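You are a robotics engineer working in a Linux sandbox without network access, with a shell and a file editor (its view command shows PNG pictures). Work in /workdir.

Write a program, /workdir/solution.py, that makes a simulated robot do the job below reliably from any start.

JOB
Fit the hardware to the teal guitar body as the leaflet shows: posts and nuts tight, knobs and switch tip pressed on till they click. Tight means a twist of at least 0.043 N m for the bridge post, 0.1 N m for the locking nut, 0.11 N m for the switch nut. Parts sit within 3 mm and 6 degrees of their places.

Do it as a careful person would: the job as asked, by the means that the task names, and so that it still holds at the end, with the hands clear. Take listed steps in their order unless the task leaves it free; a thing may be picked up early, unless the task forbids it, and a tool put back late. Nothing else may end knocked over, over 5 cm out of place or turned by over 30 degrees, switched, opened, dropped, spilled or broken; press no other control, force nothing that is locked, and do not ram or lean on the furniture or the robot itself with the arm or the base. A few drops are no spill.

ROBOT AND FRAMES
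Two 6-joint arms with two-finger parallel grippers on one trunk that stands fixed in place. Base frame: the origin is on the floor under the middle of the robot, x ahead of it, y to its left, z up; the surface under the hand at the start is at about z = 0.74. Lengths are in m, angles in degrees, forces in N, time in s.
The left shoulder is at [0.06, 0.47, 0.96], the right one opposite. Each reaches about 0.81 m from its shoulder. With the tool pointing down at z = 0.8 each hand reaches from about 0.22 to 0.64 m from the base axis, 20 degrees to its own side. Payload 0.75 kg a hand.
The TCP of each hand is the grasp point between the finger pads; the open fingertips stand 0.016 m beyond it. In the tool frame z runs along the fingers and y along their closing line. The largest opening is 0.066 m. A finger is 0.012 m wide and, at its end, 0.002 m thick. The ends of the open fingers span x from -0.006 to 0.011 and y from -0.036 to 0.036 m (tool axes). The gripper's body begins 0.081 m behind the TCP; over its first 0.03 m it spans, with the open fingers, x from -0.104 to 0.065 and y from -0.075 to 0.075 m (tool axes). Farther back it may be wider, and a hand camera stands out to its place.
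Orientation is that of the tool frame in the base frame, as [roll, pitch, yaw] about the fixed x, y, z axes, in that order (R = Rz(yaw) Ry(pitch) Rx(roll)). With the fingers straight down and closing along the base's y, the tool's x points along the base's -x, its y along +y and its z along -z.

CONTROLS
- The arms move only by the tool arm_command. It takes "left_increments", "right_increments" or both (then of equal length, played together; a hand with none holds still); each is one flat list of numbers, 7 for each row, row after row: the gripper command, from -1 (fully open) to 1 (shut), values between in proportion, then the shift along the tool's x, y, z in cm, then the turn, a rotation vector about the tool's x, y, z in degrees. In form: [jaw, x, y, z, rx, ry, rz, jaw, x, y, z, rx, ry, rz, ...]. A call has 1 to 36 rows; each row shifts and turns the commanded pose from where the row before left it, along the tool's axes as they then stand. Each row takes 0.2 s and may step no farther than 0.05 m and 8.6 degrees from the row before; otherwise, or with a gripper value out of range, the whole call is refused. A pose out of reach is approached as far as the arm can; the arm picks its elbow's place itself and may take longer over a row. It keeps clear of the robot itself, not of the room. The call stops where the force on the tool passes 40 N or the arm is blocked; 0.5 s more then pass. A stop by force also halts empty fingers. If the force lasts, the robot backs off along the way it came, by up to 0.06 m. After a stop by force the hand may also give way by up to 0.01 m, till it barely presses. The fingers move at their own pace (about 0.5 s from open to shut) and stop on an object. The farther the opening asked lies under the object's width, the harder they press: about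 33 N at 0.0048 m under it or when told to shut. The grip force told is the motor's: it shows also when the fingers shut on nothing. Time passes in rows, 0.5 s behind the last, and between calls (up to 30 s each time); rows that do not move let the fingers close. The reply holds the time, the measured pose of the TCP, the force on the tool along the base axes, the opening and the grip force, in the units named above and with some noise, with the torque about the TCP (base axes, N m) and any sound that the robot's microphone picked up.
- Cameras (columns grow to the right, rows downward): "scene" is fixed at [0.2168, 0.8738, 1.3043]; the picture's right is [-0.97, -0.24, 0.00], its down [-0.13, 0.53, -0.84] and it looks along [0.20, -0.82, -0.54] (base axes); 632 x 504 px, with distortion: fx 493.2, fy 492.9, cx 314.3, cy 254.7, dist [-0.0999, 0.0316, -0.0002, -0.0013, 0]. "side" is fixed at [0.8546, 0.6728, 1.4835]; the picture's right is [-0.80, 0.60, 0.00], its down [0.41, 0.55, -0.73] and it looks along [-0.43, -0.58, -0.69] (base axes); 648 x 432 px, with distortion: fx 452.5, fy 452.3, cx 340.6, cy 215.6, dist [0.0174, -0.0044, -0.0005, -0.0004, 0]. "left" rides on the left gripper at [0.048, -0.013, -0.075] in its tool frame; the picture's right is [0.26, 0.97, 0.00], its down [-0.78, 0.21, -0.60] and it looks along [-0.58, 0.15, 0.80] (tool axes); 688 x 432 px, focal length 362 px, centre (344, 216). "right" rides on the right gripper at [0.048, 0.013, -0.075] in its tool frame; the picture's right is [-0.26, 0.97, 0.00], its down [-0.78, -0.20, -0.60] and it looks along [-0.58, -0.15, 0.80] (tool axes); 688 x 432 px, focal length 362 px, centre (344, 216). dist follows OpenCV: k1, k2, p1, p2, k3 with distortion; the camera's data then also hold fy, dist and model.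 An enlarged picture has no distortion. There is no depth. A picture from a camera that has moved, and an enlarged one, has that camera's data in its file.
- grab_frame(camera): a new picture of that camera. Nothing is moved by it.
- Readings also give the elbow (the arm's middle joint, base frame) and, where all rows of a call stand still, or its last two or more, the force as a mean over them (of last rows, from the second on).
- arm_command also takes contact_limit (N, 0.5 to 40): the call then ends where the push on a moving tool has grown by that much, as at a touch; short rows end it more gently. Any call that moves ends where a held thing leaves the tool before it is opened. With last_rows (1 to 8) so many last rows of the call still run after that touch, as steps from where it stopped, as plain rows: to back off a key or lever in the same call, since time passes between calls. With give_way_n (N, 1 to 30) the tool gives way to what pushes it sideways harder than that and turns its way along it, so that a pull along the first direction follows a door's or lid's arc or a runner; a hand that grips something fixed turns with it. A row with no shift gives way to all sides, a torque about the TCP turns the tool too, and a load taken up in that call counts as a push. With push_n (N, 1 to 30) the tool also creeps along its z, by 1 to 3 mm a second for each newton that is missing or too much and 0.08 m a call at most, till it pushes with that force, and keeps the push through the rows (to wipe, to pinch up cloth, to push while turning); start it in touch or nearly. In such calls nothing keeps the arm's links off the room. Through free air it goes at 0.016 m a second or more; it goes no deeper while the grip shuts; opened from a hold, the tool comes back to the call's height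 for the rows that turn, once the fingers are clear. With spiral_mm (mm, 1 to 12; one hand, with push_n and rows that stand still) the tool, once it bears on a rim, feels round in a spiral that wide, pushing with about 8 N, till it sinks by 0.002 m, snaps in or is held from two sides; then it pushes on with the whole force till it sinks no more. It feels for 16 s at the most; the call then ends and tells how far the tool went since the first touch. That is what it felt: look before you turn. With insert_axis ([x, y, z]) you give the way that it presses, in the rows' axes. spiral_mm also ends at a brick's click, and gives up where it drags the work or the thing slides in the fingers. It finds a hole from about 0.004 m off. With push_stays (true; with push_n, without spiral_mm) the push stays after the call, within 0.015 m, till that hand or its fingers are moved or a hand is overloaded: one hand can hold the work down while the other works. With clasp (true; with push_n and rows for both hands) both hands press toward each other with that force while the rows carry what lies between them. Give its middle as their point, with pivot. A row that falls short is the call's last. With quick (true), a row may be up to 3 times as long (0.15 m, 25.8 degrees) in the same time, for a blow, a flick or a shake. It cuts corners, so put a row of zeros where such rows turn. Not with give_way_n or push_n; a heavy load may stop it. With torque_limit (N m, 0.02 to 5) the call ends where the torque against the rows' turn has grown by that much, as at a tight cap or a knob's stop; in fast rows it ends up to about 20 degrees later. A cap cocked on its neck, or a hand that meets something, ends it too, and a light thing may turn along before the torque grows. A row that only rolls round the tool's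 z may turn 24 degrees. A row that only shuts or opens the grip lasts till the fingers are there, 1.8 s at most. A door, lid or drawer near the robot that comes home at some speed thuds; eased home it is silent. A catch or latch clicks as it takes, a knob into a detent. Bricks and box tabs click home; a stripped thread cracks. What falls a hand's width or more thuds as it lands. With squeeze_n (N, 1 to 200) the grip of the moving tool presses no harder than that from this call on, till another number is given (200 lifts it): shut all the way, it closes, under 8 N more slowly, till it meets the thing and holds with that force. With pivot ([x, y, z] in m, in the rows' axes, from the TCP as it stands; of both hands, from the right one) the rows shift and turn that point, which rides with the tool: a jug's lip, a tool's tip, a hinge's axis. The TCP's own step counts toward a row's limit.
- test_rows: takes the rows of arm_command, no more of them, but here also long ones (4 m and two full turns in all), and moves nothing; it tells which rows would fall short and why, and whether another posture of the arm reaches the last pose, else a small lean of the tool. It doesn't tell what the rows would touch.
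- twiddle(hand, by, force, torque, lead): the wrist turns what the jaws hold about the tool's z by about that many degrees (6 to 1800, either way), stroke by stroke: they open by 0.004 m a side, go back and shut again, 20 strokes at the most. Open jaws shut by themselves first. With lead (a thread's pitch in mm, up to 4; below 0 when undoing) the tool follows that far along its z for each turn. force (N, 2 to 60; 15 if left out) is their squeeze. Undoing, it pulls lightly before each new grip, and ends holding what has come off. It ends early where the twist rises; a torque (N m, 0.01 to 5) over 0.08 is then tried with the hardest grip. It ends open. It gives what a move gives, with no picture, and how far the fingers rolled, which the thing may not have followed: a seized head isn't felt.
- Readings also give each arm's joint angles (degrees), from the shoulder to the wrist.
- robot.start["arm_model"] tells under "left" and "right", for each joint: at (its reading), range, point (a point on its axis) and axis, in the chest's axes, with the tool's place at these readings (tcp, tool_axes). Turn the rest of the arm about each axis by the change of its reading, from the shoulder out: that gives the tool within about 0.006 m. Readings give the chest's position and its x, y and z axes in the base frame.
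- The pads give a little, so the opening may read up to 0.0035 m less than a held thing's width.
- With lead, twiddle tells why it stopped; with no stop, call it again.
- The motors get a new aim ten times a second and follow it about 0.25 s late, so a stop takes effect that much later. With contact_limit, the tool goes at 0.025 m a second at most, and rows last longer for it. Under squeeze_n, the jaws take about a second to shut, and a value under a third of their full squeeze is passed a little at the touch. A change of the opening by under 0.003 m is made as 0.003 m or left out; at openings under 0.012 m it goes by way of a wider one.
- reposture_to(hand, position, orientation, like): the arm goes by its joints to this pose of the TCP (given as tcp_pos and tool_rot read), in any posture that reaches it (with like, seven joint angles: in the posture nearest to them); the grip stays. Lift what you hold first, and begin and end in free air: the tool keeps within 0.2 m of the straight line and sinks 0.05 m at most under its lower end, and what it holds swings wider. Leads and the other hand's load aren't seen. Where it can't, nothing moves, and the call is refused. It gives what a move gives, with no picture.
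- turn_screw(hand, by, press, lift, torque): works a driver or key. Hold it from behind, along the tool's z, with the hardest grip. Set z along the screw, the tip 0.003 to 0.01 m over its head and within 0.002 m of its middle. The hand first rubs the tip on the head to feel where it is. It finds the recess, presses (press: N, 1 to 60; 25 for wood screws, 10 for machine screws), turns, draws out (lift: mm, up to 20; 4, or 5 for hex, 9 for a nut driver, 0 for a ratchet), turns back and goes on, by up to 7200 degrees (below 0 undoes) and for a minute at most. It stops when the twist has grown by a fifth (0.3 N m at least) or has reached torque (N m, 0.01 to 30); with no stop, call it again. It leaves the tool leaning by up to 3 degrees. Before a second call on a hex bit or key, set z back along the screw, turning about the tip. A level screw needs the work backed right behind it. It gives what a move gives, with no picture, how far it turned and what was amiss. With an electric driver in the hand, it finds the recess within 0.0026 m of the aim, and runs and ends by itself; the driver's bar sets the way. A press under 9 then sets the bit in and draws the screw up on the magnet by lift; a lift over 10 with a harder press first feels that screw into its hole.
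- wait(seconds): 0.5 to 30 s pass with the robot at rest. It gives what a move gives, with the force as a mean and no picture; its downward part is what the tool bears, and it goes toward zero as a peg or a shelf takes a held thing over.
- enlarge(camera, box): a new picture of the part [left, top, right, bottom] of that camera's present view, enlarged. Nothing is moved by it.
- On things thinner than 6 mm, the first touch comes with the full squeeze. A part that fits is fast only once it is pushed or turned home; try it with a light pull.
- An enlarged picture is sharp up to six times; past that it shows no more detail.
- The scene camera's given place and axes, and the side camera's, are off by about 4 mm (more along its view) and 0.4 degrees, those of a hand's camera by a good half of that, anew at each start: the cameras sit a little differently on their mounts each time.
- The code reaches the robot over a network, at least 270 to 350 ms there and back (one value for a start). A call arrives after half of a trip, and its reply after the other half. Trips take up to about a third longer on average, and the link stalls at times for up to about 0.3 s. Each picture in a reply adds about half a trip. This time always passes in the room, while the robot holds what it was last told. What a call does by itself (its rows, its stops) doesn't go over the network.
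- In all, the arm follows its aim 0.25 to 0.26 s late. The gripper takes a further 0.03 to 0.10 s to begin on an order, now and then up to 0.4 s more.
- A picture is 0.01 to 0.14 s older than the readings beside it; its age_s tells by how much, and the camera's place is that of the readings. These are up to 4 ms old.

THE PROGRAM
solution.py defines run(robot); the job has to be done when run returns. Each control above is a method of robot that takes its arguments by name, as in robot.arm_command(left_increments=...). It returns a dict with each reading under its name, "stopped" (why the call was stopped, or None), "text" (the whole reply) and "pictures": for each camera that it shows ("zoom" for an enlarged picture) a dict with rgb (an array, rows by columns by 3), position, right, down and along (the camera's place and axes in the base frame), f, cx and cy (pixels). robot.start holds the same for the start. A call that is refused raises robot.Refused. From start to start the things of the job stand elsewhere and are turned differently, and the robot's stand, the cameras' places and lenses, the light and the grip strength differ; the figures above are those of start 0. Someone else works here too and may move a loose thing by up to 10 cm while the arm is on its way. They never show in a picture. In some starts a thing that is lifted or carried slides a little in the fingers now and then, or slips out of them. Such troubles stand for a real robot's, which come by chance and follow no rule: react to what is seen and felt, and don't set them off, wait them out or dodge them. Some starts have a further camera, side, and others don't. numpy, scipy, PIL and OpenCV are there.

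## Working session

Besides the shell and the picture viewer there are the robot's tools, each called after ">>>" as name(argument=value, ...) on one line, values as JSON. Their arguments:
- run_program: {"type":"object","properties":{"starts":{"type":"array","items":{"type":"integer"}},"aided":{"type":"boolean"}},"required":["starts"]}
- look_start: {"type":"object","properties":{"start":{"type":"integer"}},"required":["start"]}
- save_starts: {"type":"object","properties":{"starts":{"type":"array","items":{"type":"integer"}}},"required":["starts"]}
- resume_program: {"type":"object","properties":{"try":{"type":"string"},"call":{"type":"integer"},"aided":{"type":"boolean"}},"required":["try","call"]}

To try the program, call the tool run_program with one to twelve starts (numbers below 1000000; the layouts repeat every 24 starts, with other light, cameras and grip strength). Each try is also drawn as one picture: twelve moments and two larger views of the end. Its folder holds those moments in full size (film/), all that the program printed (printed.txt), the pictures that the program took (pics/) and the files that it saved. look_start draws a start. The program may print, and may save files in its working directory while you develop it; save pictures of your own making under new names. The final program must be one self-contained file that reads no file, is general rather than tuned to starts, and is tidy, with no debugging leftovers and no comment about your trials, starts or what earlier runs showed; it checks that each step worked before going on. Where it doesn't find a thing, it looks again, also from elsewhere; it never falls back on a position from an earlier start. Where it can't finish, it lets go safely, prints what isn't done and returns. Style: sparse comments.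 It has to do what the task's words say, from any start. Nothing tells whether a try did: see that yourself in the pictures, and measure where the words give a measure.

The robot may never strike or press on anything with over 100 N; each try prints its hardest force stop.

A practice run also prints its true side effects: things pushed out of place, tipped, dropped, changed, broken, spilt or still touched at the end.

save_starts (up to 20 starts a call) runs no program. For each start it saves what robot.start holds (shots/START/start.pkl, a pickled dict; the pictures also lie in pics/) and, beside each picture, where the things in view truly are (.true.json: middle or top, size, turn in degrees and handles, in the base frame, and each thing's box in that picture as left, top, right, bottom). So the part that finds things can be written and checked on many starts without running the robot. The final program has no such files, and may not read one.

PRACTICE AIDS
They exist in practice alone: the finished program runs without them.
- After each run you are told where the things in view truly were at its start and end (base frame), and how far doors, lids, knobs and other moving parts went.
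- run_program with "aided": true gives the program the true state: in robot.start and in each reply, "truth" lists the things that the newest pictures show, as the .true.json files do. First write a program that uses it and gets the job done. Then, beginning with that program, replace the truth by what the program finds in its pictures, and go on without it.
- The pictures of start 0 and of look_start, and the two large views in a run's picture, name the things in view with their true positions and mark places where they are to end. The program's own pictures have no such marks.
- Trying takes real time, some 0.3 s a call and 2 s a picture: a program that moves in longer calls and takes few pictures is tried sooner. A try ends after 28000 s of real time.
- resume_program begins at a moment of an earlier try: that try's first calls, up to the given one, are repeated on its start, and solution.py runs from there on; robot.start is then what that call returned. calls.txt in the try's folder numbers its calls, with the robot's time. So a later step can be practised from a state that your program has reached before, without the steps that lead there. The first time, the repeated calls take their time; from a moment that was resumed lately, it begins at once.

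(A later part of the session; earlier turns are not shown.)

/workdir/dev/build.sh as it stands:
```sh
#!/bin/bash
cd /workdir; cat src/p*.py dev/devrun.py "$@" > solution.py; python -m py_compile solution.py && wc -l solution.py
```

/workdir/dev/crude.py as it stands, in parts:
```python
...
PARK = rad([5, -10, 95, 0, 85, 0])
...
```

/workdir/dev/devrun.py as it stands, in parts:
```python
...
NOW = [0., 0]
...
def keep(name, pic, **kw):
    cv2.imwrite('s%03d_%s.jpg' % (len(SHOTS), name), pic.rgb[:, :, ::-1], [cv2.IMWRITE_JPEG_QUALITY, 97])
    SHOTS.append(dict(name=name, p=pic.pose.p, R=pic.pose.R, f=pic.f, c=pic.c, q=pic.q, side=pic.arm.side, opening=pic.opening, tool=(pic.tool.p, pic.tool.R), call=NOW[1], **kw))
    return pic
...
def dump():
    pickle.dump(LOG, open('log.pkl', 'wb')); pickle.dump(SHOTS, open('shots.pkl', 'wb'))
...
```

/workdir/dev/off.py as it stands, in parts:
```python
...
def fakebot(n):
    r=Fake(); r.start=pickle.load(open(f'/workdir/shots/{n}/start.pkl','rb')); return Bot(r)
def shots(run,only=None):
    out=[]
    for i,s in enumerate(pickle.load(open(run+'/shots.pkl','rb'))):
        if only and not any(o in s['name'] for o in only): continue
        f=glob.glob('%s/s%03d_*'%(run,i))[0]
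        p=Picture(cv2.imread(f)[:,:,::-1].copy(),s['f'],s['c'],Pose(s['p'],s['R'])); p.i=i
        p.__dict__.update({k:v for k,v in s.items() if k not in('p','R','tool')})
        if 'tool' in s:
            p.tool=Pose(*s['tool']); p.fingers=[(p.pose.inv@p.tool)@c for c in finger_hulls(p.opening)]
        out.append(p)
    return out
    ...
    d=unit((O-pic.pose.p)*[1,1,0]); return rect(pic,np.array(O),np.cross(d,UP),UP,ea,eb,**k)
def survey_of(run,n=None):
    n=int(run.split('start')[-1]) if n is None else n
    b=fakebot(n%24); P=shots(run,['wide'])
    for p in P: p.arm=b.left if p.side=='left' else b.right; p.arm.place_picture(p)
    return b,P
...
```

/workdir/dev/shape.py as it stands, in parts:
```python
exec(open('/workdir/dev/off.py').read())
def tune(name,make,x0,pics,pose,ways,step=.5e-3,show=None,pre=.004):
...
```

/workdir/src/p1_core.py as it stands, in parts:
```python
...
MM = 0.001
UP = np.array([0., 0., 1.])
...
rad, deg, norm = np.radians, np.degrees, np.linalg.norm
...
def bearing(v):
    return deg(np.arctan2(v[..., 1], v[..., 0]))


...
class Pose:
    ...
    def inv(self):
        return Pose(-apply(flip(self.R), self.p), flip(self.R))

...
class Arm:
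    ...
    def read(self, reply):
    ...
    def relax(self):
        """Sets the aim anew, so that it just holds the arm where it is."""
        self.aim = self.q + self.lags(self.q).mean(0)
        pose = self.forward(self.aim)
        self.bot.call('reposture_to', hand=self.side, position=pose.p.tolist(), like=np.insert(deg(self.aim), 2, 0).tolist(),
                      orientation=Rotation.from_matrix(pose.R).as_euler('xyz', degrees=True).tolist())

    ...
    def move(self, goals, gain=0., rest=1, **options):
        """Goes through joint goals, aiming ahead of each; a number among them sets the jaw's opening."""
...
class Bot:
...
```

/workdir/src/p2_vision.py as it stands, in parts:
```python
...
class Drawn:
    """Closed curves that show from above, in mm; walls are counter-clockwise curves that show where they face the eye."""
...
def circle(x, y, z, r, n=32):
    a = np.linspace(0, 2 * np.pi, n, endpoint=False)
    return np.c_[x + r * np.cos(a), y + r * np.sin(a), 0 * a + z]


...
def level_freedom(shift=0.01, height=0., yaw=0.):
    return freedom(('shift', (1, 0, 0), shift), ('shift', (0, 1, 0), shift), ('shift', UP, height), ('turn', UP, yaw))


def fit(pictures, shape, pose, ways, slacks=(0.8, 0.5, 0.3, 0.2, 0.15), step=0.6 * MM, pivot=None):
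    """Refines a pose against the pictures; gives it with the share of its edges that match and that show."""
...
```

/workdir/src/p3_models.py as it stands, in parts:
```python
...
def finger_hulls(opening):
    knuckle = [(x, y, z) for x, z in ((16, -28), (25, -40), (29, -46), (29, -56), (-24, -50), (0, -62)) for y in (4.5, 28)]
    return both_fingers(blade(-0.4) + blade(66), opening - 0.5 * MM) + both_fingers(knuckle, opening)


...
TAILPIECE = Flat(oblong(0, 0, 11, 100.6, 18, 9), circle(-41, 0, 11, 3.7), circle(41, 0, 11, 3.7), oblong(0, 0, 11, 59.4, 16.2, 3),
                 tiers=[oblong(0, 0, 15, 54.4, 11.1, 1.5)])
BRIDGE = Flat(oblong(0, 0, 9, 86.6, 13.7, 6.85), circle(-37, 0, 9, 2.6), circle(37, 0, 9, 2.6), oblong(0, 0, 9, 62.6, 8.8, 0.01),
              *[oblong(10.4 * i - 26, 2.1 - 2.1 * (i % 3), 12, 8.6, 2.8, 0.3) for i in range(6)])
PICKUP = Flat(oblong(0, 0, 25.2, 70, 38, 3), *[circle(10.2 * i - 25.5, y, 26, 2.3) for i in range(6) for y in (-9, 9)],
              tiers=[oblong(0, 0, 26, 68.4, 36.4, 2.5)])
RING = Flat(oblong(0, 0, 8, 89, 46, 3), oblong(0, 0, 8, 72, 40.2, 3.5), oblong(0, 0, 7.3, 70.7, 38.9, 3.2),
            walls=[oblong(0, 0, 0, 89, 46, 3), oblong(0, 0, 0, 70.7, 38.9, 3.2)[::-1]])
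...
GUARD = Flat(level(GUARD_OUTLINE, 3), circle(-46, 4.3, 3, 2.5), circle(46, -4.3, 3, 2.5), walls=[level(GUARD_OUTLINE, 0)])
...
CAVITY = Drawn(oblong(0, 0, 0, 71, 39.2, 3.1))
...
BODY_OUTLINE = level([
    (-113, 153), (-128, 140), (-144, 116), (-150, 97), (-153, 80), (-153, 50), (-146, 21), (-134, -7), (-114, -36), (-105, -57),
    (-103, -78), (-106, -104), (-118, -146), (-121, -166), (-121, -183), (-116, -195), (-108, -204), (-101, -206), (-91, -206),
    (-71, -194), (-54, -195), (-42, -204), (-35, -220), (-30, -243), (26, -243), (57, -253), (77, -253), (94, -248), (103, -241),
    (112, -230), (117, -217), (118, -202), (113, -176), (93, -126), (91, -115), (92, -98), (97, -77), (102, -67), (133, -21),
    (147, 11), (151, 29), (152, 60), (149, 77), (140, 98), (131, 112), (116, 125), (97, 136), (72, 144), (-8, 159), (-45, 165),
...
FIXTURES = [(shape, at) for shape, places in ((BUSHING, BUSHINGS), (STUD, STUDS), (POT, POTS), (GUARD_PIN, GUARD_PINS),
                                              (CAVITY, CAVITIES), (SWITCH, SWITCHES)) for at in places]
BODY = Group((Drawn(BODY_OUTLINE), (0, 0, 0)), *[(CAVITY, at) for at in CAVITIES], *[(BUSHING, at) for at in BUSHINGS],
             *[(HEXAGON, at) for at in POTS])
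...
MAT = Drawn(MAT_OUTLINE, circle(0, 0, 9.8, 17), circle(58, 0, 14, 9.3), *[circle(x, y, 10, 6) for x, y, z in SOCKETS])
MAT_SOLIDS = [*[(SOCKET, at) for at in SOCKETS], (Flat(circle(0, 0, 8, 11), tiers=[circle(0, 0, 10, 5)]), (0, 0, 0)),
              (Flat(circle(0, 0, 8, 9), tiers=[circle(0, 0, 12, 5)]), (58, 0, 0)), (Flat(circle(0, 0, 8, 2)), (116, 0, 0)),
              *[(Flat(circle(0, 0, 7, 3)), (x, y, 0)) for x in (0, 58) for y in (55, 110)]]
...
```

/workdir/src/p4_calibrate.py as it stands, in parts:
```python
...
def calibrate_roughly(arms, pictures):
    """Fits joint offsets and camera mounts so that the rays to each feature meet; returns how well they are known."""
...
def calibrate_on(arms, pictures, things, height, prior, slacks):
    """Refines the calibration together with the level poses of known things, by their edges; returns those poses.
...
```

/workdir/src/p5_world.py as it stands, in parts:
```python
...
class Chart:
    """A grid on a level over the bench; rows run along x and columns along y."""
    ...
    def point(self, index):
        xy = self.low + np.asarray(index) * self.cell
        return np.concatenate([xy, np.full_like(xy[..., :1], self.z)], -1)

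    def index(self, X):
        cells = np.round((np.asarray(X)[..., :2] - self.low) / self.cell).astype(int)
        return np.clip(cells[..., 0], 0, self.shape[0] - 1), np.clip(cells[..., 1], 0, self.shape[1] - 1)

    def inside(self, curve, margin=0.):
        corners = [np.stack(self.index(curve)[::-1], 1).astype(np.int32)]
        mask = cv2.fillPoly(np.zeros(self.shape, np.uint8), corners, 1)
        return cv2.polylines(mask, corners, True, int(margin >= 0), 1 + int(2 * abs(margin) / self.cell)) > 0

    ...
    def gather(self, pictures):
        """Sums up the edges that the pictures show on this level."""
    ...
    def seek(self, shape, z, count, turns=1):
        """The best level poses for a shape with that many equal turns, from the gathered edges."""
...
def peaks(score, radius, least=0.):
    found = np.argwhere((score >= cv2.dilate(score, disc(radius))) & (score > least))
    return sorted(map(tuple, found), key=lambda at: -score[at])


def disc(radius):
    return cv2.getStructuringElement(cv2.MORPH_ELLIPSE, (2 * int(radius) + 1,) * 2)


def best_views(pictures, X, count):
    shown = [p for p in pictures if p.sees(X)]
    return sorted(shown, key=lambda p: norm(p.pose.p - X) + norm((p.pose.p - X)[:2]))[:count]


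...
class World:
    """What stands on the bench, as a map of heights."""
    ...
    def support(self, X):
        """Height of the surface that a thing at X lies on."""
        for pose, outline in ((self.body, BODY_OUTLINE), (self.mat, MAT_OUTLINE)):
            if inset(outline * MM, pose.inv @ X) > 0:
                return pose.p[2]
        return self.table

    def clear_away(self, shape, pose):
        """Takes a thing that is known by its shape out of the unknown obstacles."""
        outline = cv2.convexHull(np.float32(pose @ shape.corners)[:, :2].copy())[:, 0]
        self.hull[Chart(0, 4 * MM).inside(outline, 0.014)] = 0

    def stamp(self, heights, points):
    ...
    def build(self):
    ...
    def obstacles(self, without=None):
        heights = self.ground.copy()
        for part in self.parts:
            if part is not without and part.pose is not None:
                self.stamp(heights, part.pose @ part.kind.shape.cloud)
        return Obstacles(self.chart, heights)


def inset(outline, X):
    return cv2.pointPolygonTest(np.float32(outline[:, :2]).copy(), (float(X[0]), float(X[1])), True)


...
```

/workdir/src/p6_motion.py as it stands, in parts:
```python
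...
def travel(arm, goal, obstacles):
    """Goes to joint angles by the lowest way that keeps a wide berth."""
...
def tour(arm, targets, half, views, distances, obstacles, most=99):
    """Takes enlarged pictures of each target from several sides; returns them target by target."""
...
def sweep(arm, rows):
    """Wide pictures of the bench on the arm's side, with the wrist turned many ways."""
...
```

```bash
cd /workdir; cat > src/p7_find.py <<'E'


# ---------------------------------------------------------------- finding the parts

def unexplained(world, chart, margin):
    """Cells of the bench that are neither the body nor a known part."""
    free = ~chart.inside(world.body @ (BODY_OUTLINE * MM), margin)
    for part in world.parts:
        if part.pose is not None:
            free &= ~chart.inside(footprint(part.kind.shape, part.pose), 4 * MM)
    free[:chart.index((world.front - 0.015, 0))[0]] = False
    return free


def find_flat(world, kind, pictures, z):
    """The best match for a flat part that lies at height z."""
    shape = kind.shape
    chart = Chart(z + shape.curves[0][0][2] * MM, 2 * MM, (0.2, -0.8), (0.88, 0.6)).gather(pictures)
    chart.tensor *= unexplained(world, chart, 0.)[..., None]
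    found = [(None, 0.)]
    for pose in chart.seek(Drawn(shape.curves[0]), z, 8, kind.turns):
        views = best_views(pictures, pose.p, 5)
        for shift in (0, -4 * MM, 4 * MM):
            ways = level_freedom(0.004, 0.002, 3)
            found.append(fit(views, shape, pose + pose.R[:, 0] * shift, ways, (2, 1.4, 1, 0.7, 0.5), 1.5 * MM)[:2])
        if max(match for _, match in found) > 0.5:
            break
    return max(found, key=lambda f: f[1])


def specks(world, pictures, least):
    """Places on the bench and the mat where something small lies, the clearest first."""
    chart = Chart(world.mat.p[2] + 2 * MM, 1.5 * MM).gather(pictures)
    a, b, c = cv2.split(cv2.GaussianBlur(chart.tensor, (0, 0), 3.3))
    tall = cv2.dilate(cv2.morphologyEx(np.uint8(world.hull > world.table + 0.03), cv2.MORPH_OPEN, disc(5)), disc(3))
    free = unexplained(world, chart, 0.018) & (cv2.resize(tall, chart.shape[::-1]) == 0)
    found = [chart.point(at) for at in peaks((a + c) / 2 - np.hypot((a - c) / 2, b), 6, least) if free[at]]
    return [np.r_[X[:2], world.support(X) + 6 * MM] for X in found]
E
python - <<'E'
s=open('src/p5_world.py').read()
s=s.replace('''        outline = cv2.convexHull(np.float32(pose @ shape.corners)[:, :2].copy())[:, 0]
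        self.hull[Chart(0, 4 * MM).inside(outline, 0.014)] = 0
''','''        self.hull[Chart(0, 4 * MM).inside(footprint(shape, pose), 0.014)] = 0
''').replace('def inset(','''def footprint(shape, pose):
    return cv2.convexHull(np.float32(pose @ shape.corners)[:, :2].copy())[:, 0]


def inset(''')
open('src/p5_world.py','w').write(s)
s=open('dev/devrun.py').read()
s=s.replace("call=NOW[1], **kw))","call=NOW[1], fingers=pic.fingers, **kw))")
open('dev/devrun.py','w').write(s)
s=open('dev/off.py').read()
s=s.replace("p.tool=Pose(*s['tool']); p.fingers=[(p.pose.inv@p.tool)@c for c in finger_hulls(p.opening)]","p.tool=Pose(*s['tool']); p.fingers=s.get('fingers') or [(p.pose.inv@p.tool)@c for c in finger_hulls(p.opening)]")
s=s.replace("b=fakebot(n%24); P=shots(run,['wide'])","b=fakebot(n%24); P=shots(run,only)").replace("def survey_of(run,n=None):","def survey_of(run,n=None,only=['wide']):")
open('dev/off.py','w').write(s)
E
cat > dev/x1.py <<'E'
class Kind:
    def __init__(s, name, shape, turns=2, z=0.): s.name, s.shape, s.turns, s.z = name, shape, turns, z
class Part:
    def __init__(s, kind, pose): s.kind, s.pose = kind, pose
def first(bot, P):
    prior = calibrate_roughly(bot.arms, P)
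    G = Chart(.789, .004).gather(P).seek(BODY, .789, 1)[0]
    M = Chart(.75, .003).gather(P).seek(MAT, .75, 1)[0]
    G, M = calibrate_on(bot.arms, P, [(BODY, G), (MAT, M)], .789, prior, (5, 4, 3, 2, 1.5, 1, .7, .5))
    w = World(bot, G, M, P)
    for k in (Kind('guard', GUARD, 1, .014), *[Kind('ring', RING)] * 2, *[Kind('pickup', PICKUP)] * 2, Kind('tail', TAILPIECE), Kind('bridge', BRIDGE)):
        pose, m = find_flat(w, k, P, w.table + k.z); say(k.name, pose.p / MM, '%.0f' % bearing(pose.R[:, 0]), '%.2f' % m)
        w.parts.append(Part(k, pose)); w.clear_away(k.shape, pose)
    S = specks(w, P, .12)
    known = [M @ (np.array(at) * MM) for _, at in MAT_SOLIDS]
    S = [X for X in S if min(norm((X - k)[:2]) for k in known) > .005 and X[1] > G.p[1] - .1 and X[1] < M.p[1] + .25]
    say('specks', len(S))
    for X in S: w.hull[Chart(0, 4 * MM).inside(circle(*X, .025))] = 0
    w.build()
    return w, S, prior
def main(robot):
    bot = Bot(robot); L, R = bot.arms
    for arm in bot.arms: arm.relax(); arm.move([PARK])
    P = sweep(L, (.02, .18, .34, .5)) + sweep(R, (.02, .18, .34, .5, .66))
    for p in P: keep('wide', p)
    w, S, prior = first(bot, P); G, M = w.body, w.mat
    pickle.dump(([np.r_[a.offset, a.mount] for a in bot.arms], (G.p, G.R), (M.p, M.R), prior, S, [(p.kind.name, p.pose.p, p.pose.R) for p in w.parts], w.hull), open('cal.pkl', 'wb'))
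    ob = w.obstacles()
    marks = [(G @ (np.array(at) * MM + UP * .006), .045 if shape is CAVITY else .02) for shape, at in FIXTURES]
    for k, pics in enumerate(tour(L, S, .024, 3, (.17, .25), ob)):
        for p in pics: keep('speck%02d' % k, p)
    say('specks seen')
    for arm, extra in ((L, [(M @ (np.array(at) * MM + UP * .008), .024) for _, at in MAT_SOLIDS[:5]]), (R, [])):
        m = marks + extra
        for k, pics in enumerate(tour(arm, [x for x, h in m], np.array([h for x, h in m]), 3, (.12, .19), ob, 3)):
            for p in pics: keep('mark%02d' % k, p)
        say('marks seen')
    travel(R, PARK, ob)
E
cat > /tmp/b.py <<'E'
exec(open('/workdir/dev/off.py').read())
say=print
exec(open('/workdir/dev/x1.py').read())
b,P=survey_of('runs/013_start9'); t=time.time()
w,S,prior=first(b,P); print(time.time()-t); print(np.array(S)*1e3)
class R:
    def __getattr__(s,n): raise
ob=w.obstacles(); print(time.time()-t)
def mv(self,goals,*a,**k): print('move',len(goals),deg(goals[-1]).round()); self.q=goals[-1]; return {'stopped':None}
Arm.move=mv; Arm.look=lambda s,*a:1
for a in b.arms: a.q=PARK.copy()
print([len(p) for p in tour(b.left,S,.024,3,(.17,.25),ob)],time.time()-t)
marks = [(w.body @ (np.array(at) * MM + UP * .006), .045 if shape is CAVITY else .02) for shape, at in FIXTURES]
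print([len(p) for p in tour(b.right,[x for x, h in marks], np.array([h for x, h in marks]),3,(.12,.19),ob,3)],time.time()-t)
E
python /tmp/b.py
```

```text
guard [ 618.84 -299.06  753.69] -71 0.77
ring [ 416.9  -420.19  739.27] 153 0.63
ring [ 438.44 -196.81  738.94] 143 0.67
pickup [ 452.08 -338.61  738.71] 176 0.75
pickup [ 611.65 -170.28  739.22] 6 0.76
tail [ 735.91 -244.69  738.75] 37 0.64
bridge [ 496.83 -278.34  738.69] 7 0.77
specks 24
35.44898843765259
[[496.   519.   745.93]
 [299.5  454.5  745.93]
 [572.5  406.5  755.93]
 [475.   480.   755.93]
 [685.   409.5  745.93]
 [356.5  450.   755.93]
 [289.   523.5  745.93]
 [299.5  466.5  745.93]
 [490.   438.   755.93]
 [664.   258.   745.93]
 [332.5  352.5  745.93]
 [325.   375.   745.93]
 [332.5  385.5  745.93]
 [304.   277.5  745.93]
 [574.   354.   755.93]
 [304.   264.   745.93]
 [457.   480.   755.93]
 [338.5  337.5  755.93]
 [485.5  327.   745.93]
 [752.5  568.5  745.93]
 [433.   517.5  745.93]
 [622.   505.5  755.93]
 [623.5  339.   755.93]
 [340.   501.   755.93]]
35.466975927352905
move 2 [-24.   4. 120.  20.  74. -27.]
move 2 [ 25.  -2. 135.  -9.  72.  -9.]
move 2 [  6.  26.  91. -36.  44. -69.]
move 2 [  21.   36.   78.  -16.   39. -112.]
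move 2 [   6.    6.  123.  -19.   28. -157.]
move 2 [ -11.   35.   86.    1.   85. -127.]
move 2 [  4.  56.  32.  16. 102.  48.]
move 2 [ 22.  49.  53. -12.  81. 117.]
move 2 [ -9.  53.  44.   9.  74. 129.]
move 2 [ -4.  59.  41.  35.  64. 131.]
move 2 [  4.  21. 102.  39.  49.  58.]
move 2 [  9.  -1. 126.  29.  57.  86.]
move 2 [ 62.   2. 133. -16.  58.  56.]
move 2 [ 52.  -3. 129. -17.  40. 140.]
[3, 3, 3, 3, 3, 3, 3, 3, 3, 3, 3, 3, 3, 3, 3, 3, 3, 3, 3, 1, 3, 3, 3, 3] 35.5213782787323
move 2 [  5. -10.  95.   0.  85.   0.]
move 2 [ 37.  45.  64.  -8.  50. -52.]
move 2 [ 55.  55.  37.  -2.  70. -71.]
move 2 [ 65.  56.  36. -19.  66. -92.]
move 4 [ 43.  48.  59.  21.  66. -56.]
move 6 [ 62.  53.  48. -17.  63. -20.]
move 2 [65. 52. 45.  2. 53. 15.]
move 2 [50. 57. 35.  3. 91. 23.]
move 2 [30. 49. 57. 41. 65. 59.]
move 2 [53. 60. 37. 25. 62. 86.]
move 2 [57. 54. 50. 28. 49. 98.]
move 2 [ 61.  56.  45.  11.  45. 128.]
move 6 [ 50.  57.  43.  -9.  70. 119.]
move 2 [ 50.  47.  56.   7.  46. 160.]
move 2 [  55.   34.   85.  -31.   37. -105.]
move 2 [  58.   46.   64.  -13.   34. -132.]
move 6 [  34.   49.   55.    8.   59. -160.]
move 2 [  49.   58.   32.   14.   63. -157.]
[1, 3, 0, 2, 0, 2, 3, 3, 3, 3, 3, 3, 3] 35.57601976394653
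```

```bash
cd /workdir && ls && wc -l src/*.py dev/*.py
```

```text
__pycache__
a.txt
dev
pics
runs
shots
solution.py
src
start0
   375 src/p1_core.py
   223 src/p2_vision.py
    97 src/p3_models.py
   127 src/p4_calibrate.py
   197 src/p5_world.py
   115 src/p6_motion.py
    38 src/p7_find.py
    87 dev/ba.py
    47 dev/base0.py
   209 dev/core.py
    72 dev/crude.py
    37 dev/devrun.py
    18 dev/e1.py
    43 dev/e2.py
    32 dev/e3.py
    20 dev/e4.py
    46 dev/fiterr.py
    56 dev/kin.py
    13 dev/mont.py
    78 dev/off.py
    27 dev/ortho.py
    29 dev/shape.py
    38 dev/x1.py
     8 dev/x2.py
  2032 total
```

```bash
cd /workdir && cat src/p1_core.py
```

```text
"""Fits the hardware to the teal guitar body in the order of the leaflet."""
import itertools

import cv2
import numpy as np
from scipy.sparse import coo_matrix
from scipy.sparse.csgraph import connected_components
from scipy.spatial.distance import cdist
from scipy.spatial.transform import Rotation

MM = 0.001
UP = np.array([0., 0., 1.])
JOINTS = [0, 1, 3, 4, 5, 6]
WIDE = 0.066
rad, deg, norm = np.radians, np.degrees, np.linalg.norm


class Trouble(Exception):
    """A step did not work and may be tried again."""


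# ---------------------------------------------------------------- geometry

def unit(v):
    v = np.asarray(v, float)
    return v / np.maximum(norm(v, axis=-1, keepdims=True), 1e-12)


def turn(v):
    return Rotation.from_rotvec(v).as_matrix()


def rotvec(R):
    return Rotation.from_matrix(R).as_rotvec()


def about(k, angle):
    c, s = np.cos(angle), np.sin(angle)
    i, j = (k + 1) % 3, (k + 2) % 3
    R = np.zeros(np.shape(angle) + (3, 3))
    R[..., k, k], R[..., i, i], R[..., j, j], R[..., j, i], R[..., i, j] = 1, c, c, s, -s
    return R


def flip(R):
    return np.swapaxes(R, -1, -2)


def apply(R, v):
    return (R @ np.asarray(v, float)[..., None])[..., 0]


def square(M):
    U, _, V = np.linalg.svd(M)
    return U @ V


def heading(a):
    return np.array([np.cos(rad(a)), np.sin(rad(a)), 0.])


def bearing(v):
    return deg(np.arctan2(v[..., 1], v[..., 0]))


def wrap(a):
    return (a + 180) % 360 - 180


def angle_between(a, b):
    return deg(np.arccos(np.clip(np.sum(unit(a) * unit(b), -1), -1, 1)))


def hand_axes(yaw=0., lean=0., roll=0.):
    """Fingers down and swung forward by lean, the camera looking toward the bearing yaw."""
    return about(2, rad(yaw)) @ about(0, rad(roll)) @ about(1, rad(180 - np.asarray(lean, float)))


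class Pose:
    def __init__(self, p=(0, 0, 0), R=np.eye(3)):
        self.p, self.R = np.array(p, float), np.array(R, float)

    def __matmul__(self, other):
        if isinstance(other, Pose):
            return Pose(self.p + apply(self.R, other.p), self.R @ other.R)
        return self.p + apply(self.R, other)

    def __add__(self, shift):
        return Pose(self.p + shift, self.R)

    def __getitem__(self, i):
        shape = np.broadcast_shapes(self.p.shape[:-1], self.R.shape[:-2])
        return Pose(np.broadcast_to(self.p, shape + (3,))[i], np.broadcast_to(self.R, shape + (3, 3))[i])

    @property
    def inv(self):
        return Pose(-apply(flip(self.R), self.p), flip(self.R))

    @property
    def axis(self):
        return self.R[..., 2]

    def turned(self, R, point):
        return Pose(point + apply(R, self.p - point), R @ self.R)


# ---------------------------------------------------------------- pictures

def gradients(rgb):
    gx, gy = (cv2.Sobel(rgb, cv2.CV_32F, *d, scale=1 / 8) for d in ((1, 0), (0, 1)))
    return np.dstack([cv2.transform(a * b, np.full((1, 3), 1 / 3)) for a, b in ((gx, gx), (gx, gy), (gy, gy))])


class Picture:
    def __init__(self, rgb, f, centre, pose):
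        self.rgb, self.f, self.c, self.pose = rgb, f, np.array(centre, float), pose
        self.fingers, self.smaller, self.levels = [], {}, {}

    def project(self, X):
        c = (np.asarray(X) - self.pose.p) @ self.pose.R
        return c[..., :2] / np.maximum(c[..., 2:], 1e-4) * self.f + self.c

    def ray(self, uv):
        uv = (np.asarray(uv, float) - self.c) / self.f
        return np.concatenate([uv, np.ones_like(uv[..., :1])], -1) @ self.pose.R.T

    def on_level(self, uv, z):
        d = self.ray(uv)
        return self.pose.p + d * (z - self.pose.p[2]) / np.minimum(d[..., 2:], -1e-3)

    def grain(self, X):
        """Size of a pixel at X."""
        return max((X - self.pose.p) @ self.pose.axis, 0.02) / self.f

    def free(self):
        """Mask of what the fingers leave in view."""
        if 'free' not in self.levels:
            mask = np.zeros(self.rgb.shape[:2], np.uint8)
            mask[2:-2, 2:-2] = 1
            for corners in self.fingers:
                uv = np.clip(corners[:, :2] / np.maximum(corners[:, 2:], 5 * MM) * self.f + self.c, -3e4, 3e4)
                cv2.fillConvexPoly(mask, cv2.convexHull(uv.astype(np.int32)), 0)
            self.levels['free'] = mask
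        return self.levels['free']

    def sees(self, X):
        uv = np.round(self.project(X)).astype(int)
        h, w = self.rgb.shape[:2]
        return self.free()[np.clip(uv[..., 1], 0, h - 1), np.clip(uv[..., 0], 0, w - 1)] > 0

    def shrunk(self, factor):
        """A smaller copy that carries its colour gradients."""
        key = max(0, int(round(2 * np.log2(factor))))
        if key not in self.smaller:
            s = 2 ** (-key / 2)
            blurred = cv2.GaussianBlur(self.rgb.astype(np.float32), (0, 0), 0.8 / s)
            size = (int(self.rgb.shape[1] * s), int(self.rgb.shape[0] * s))
            small = Picture(cv2.warpAffine(blurred, np.array([[s, 0, 0], [0, s, 0]]), size), self.f * s, self.c * s, self.pose)
            small.fingers = self.fingers
            small.tensor = gradients(small.rgb)
            self.smaller[key] = small
        return self.smaller[key]


# ---------------------------------------------------------------- arms

class Arm:
    LOW = rad([-120, -60, 22, -140, 14, -167])
    HIGH = rad([120, 66, 150, 140, 122, 167])

    def __init__(self, bot, side):
        self.bot, self.side, self.sign = bot, side, 1 if side == 'right' else -1
        start = bot.robot.start
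        model = start['arm_model'][side]
        points, q = np.array(model['point']), rad(model['at'])[JOINTS]
        self.shoulder = points[1] + start['chest position']
        upper = points[3] - points[1]
        self.links = norm(upper), norm(points[5] - points[3]), norm(model['tcp'] - points[5])
        self.crank = np.arctan2(upper @ heading(deg(self.sign * q[0])), upper[2]) - q[1]
        tool = Pose(np.add(model['tcp'], start['chest position']), square(np.array(model['tool_axes']).T))
        self.lens = tool.inv @ camera_pose(start['pictures'][side])
        self.offset, self.mount = np.zeros(6), np.zeros(6)
        self.jaw, self.held = -1., None
        self.read(start)
        self.aim, self.bias = self.q.copy(), np.zeros((2, 6))

    def skeleton(self, q):
        swing = about(2, self.sign * q[..., 0])
        elbow = self.shoulder + self.links[0] * (swing @ about(1, q[..., 1] + self.crank))[..., 2]
        R = swing @ about(1, q[..., 1] + q[..., 2])
        wrist = elbow + self.links[1] * R[..., 2]
        R = R @ about(2, self.sign * q[..., 3]) @ about(1, q[..., 4]) @ about(2, self.sign * q[..., 5])
        return elbow, wrist, Pose(wrist + self.links[2] * R[..., 2], R)

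    def forward(self, q):
        return self.skeleton(np.asarray(q))[2]

    def inverse(self, pose):
        a, b, c = self.links
        w = pose.p - c * pose.axis - self.shoulder
        swing, d = np.arctan2(w[..., 1], w[..., 0]), norm(w, axis=-1)
        bend = np.arccos(np.clip((d * d - a * a - b * b) / (2 * a * b), -1, 1))
        lift = np.arccos(w[..., 2] / d) - np.arctan2(b * np.sin(bend), a + b * np.cos(bend))
        M = flip(about(2, swing) @ about(1, lift + bend)) @ pose.R
        return np.stack([self.sign * swing, lift - self.crank, bend + self.crank,
                         self.sign * np.arctan2(M[..., 1, 2], M[..., 0, 2]), np.arccos(np.clip(M[..., 2, 2], -1, 1)),
                         self.sign * np.arctan2(M[..., 2, 1], -M[..., 2, 0])], -1)

    def tool(self, q=None):
        """Where the tool truly is at these readings."""
        return self.forward((self.q if q is None else q) + self.offset)

    def solve(self, pose):
        return self.inverse(pose) - self.offset

    def room(self, q):
        """Degrees to the nearest joint limit."""
        return deg(np.minimum(q - self.LOW, self.HIGH - q).min(-1))

    def eye(self):
        return Pose(self.lens.p + self.mount[:3], turn(self.mount[3:]) @ self.lens.R)

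    def jacobian(self, q):
        here, there = self.forward(q), self.forward(q + 1e-5 * np.eye(6))
        return np.c_[there.p - here.p, rotvec(there.R @ here.R.T)].T / 1e-5

    def read(self, reply):
        s = self.side
        q = rad(reply[s + '_joint angles'])[JOINTS]
        pose = self.forward(q)
        seen = Rotation.from_euler('xyz', reply[s + '_tool_rot'], degrees=True).as_matrix()
        weight = np.array([8, 8, 8, 1, 1, 1.])
        miss = np.r_[reply[s + '_tcp_pos'] - pose.p, rotvec(seen @ pose.R.T)]
        A = np.vstack([self.jacobian(q) * weight[:, None], np.eye(6)])
        self.q = q + np.linalg.lstsq(A, np.r_[miss * weight, np.zeros(6)], rcond=None)[0]
        self.opening, self.squeeze = reply[s + '_opening'], reply[s + '_grip_force']
        self.force = np.array(reply.get(s + '_mean force', reply[s + '_contact_force']))
        self.torque = np.array(reply[s + '_torque'])

    def rows(self, path):
        """Tool increments along a list of joint aims; a number in the list sets the jaw's opening."""
        rows = []
        for q in path:
            if np.ndim(q) == 0:
                self.jaw = float(np.clip(1 - 2 * q / WIDE, -1, 1))
                continue
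            n = 1
            while True:
                poses = self.forward(np.linspace(self.aim, q, n + 1))
                steps = poses[:-1].inv @ poses[1:]
                if norm(steps.p, axis=1).max() < 0.049 and deg(norm(rotvec(steps.R), axis=1)).max() < 8.5:
                    break
                n += 1
            rows += np.c_[np.full(n, self.jaw), steps.p * 100, deg(rotvec(steps.R))].tolist()
            self.aim = np.array(q)
        return rows

    def play(self, path, **options):
        rows = self.rows(path)
        for i in range(0, len(rows), 36):
            reply = self.bot.call('arm_command', **{self.side + '_increments': np.ravel(rows[i:i + 36]).tolist()}, **options)
            if reply['stopped'] or self.side + ' hand out of reach' in reply['text']:
                self.jaw = rows[i:i + 36][-1][0]
                self.relax()
                break
        return reply

    def relax(self):
        """Sets the aim anew, so that it just holds the arm where it is."""
        self.aim = self.q + self.lags(self.q).mean(0)
        pose = self.forward(self.aim)
        self.bot.call('reposture_to', hand=self.side, position=pose.p.tolist(), like=np.insert(deg(self.aim), 2, 0).tolist(),
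                      orientation=Rotation.from_matrix(pose.R).as_euler('xyz', degrees=True).tolist())

    def lags(self, q):
        """How far each joint's aim must lead to turn it down and to turn it up, for sag and friction."""
        reach = norm((self.skeleton(q)[1] - self.shoulder)[:2])
        sag = rad([0, -0.32 - 1.9 * reach, -0.55, 0, -0.12, 0])
        friction = rad([0.31, 0.42 + 0.85 * reach, 0.38, 0.1, 0.1, 0.3])
        return np.array([sag - friction, sag + friction]) + self.bias

    def learn(self, before, gain):
        moved = np.array([self.q - before < -rad(0.08), self.q - before > rad(0.08)])
        miss = np.clip(self.aim - self.q - self.lags(self.q), -rad(0.5), rad(0.5)) * moved
        self.bias = self.bias + gain * (0.6 * miss + 0.4 * miss.sum(0))

    def move(self, goals, gain=0., rest=1, **options):
        """Goes through joint goals, aiming ahead of each; a number among them sets the jaw's opening."""
        path, before, last, lead = [], self.q, self.q, self.aim - self.q
        for goal in goals:
            if np.ndim(goal):
                down, up = self.lags(goal)
                lead = np.where(abs(goal - last) < rad(0.03), np.clip(lead, down, up), np.where(goal > last, up, down))
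                before, last, goal = last, goal, goal + lead
            path.append(goal)
        reply = self.play(path + [last + lead] * rest, **options)
        if not reply['stopped']:
            self.learn(self.q - (last - before) * 3, gain)
        return reply

    def nudge(self, point, shift, way, gain=0.6, give=1.5 * MM):
        """Shifts a point of the tool without turning the aim, which keeps the robot's own solver steady.

        The three big joints are aimed through their dead bands; along way the point may miss by about give."""
        J = self.jacobian(self.aim)
        follow = np.vstack([np.eye(3), -np.linalg.solve(J[3:, 3:], J[3:, :3])])
        J = self.jacobian(self.q + self.offset)
        J = J[:3] + np.cross(J[3:].T, self.tool().R @ point).T
        weight = (np.eye(3) - np.outer(way, way)) / (0.3 * MM) + np.outer(way, way) / give
        down, up = self.lags(self.q)[:, :3]
        lead = np.clip((self.aim - self.q)[:3], down, up)
        steps, best = np.linspace(-1, 1, 121) * (rad(2.2) + 4 * norm(shift)), np.zeros(3)
        for joints in ([0], [1, 2], [0], [1, 2]):
            aims = np.tile(best, (len(steps) ** len(joints), 1))
            aims[:, joints] = np.stack(np.meshgrid(*[steps] * len(joints)), -1).reshape(-1, len(joints))
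            dq = aims @ follow.T
            dq[:, :3] = lead + aims - np.clip(lead + aims, down, up)
            doubt = (aims - dq[:, :3]) / (up - down) * (0.3 + 1.2 * (dq[:, :3] != 0))
            best = aims[(np.sum(((dq @ J.T - shift) @ weight) ** 2, 1) + np.sum(doubt ** 2 * (0.5, 4, 1.5), 1)).argmin()]
        here, before = self.forward(self.aim), self.q
        aim = self.inverse(Pose(self.forward(self.aim + follow @ best).p, here.R))
        reply = self.play(np.linspace(self.aim, aim, 3 + int(norm(shift) / (3 * MM)))[1:])
        if not reply['stopped']:
            self.learn(before, gain)
        return reply

    def grip(self, opening, **options):
        return self.play([opening, self.aim], **options)

    def look(self, at=None, half=0., at_load=False):
        """A picture from the hand camera, enlarged to half a height of half round the point at."""
        if at is None:
            data = self.bot.call('grab_frame', camera=self.side)['pictures'][self.side]
        else:
            c = (self.tool() @ self.eye()).inv @ at
            c[2] = max(c[2], 0.03)
            h = np.clip(half * 362 / c[2], 36, 215)
            w = h * 688 / 432
            u, v = np.clip(344 + 362 * c[0] / c[2], w, 688 - w), np.clip(216 + 362 * c[1] / c[2], h, 432 - h)
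            box = [float(x) for x in (u - w, v - h, u + w, v + h)]
            data = self.bot.call('enlarge', camera=self.side, box=box)['pictures']['zoom']
        self.q = self.inverse(camera_pose(data) @ self.lens.inv)
        picture = Picture(data['rgb'], data['f'], (data['cx'] - 0.5, data['cy'] - 0.5), None)
        picture.arm, picture.q, picture.opening, picture.fingers = self, self.q.copy(), self.opening, self.masks(not at_load)
        return self.place_picture(picture)

    def place_picture(self, picture):
        picture.tool = self.tool(picture.q)
        picture.pose = picture.tool @ self.eye()
        for small in picture.smaller.values():
            small.pose = picture.pose
        return picture

    def masks(self, load=True):
        """Corners of what stands in the camera's view, in its frame."""
        held = [self.held.grip @ self.held.kind.shape.corners] if self.held and load else []
        return [self.eye().inv @ corners for corners in finger_hulls(self.opening) + held]


def camera_pose(data):
    return Pose(data['position'], square(np.array([data['right'], data['down'], data['along']]).T))


class Bot:
    def __init__(self, robot):
        self.robot, self.calls = robot, 0
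        self.left, self.right = self.arms = Arm(self, 'left'), Arm(self, 'right')

    def call(self, name, **arguments):
        reply = getattr(self.robot, name)(**arguments)
        self.calls += 1
        if 'clock' in reply:
            for arm in self.arms:
                arm.read(reply)
        return reply
```

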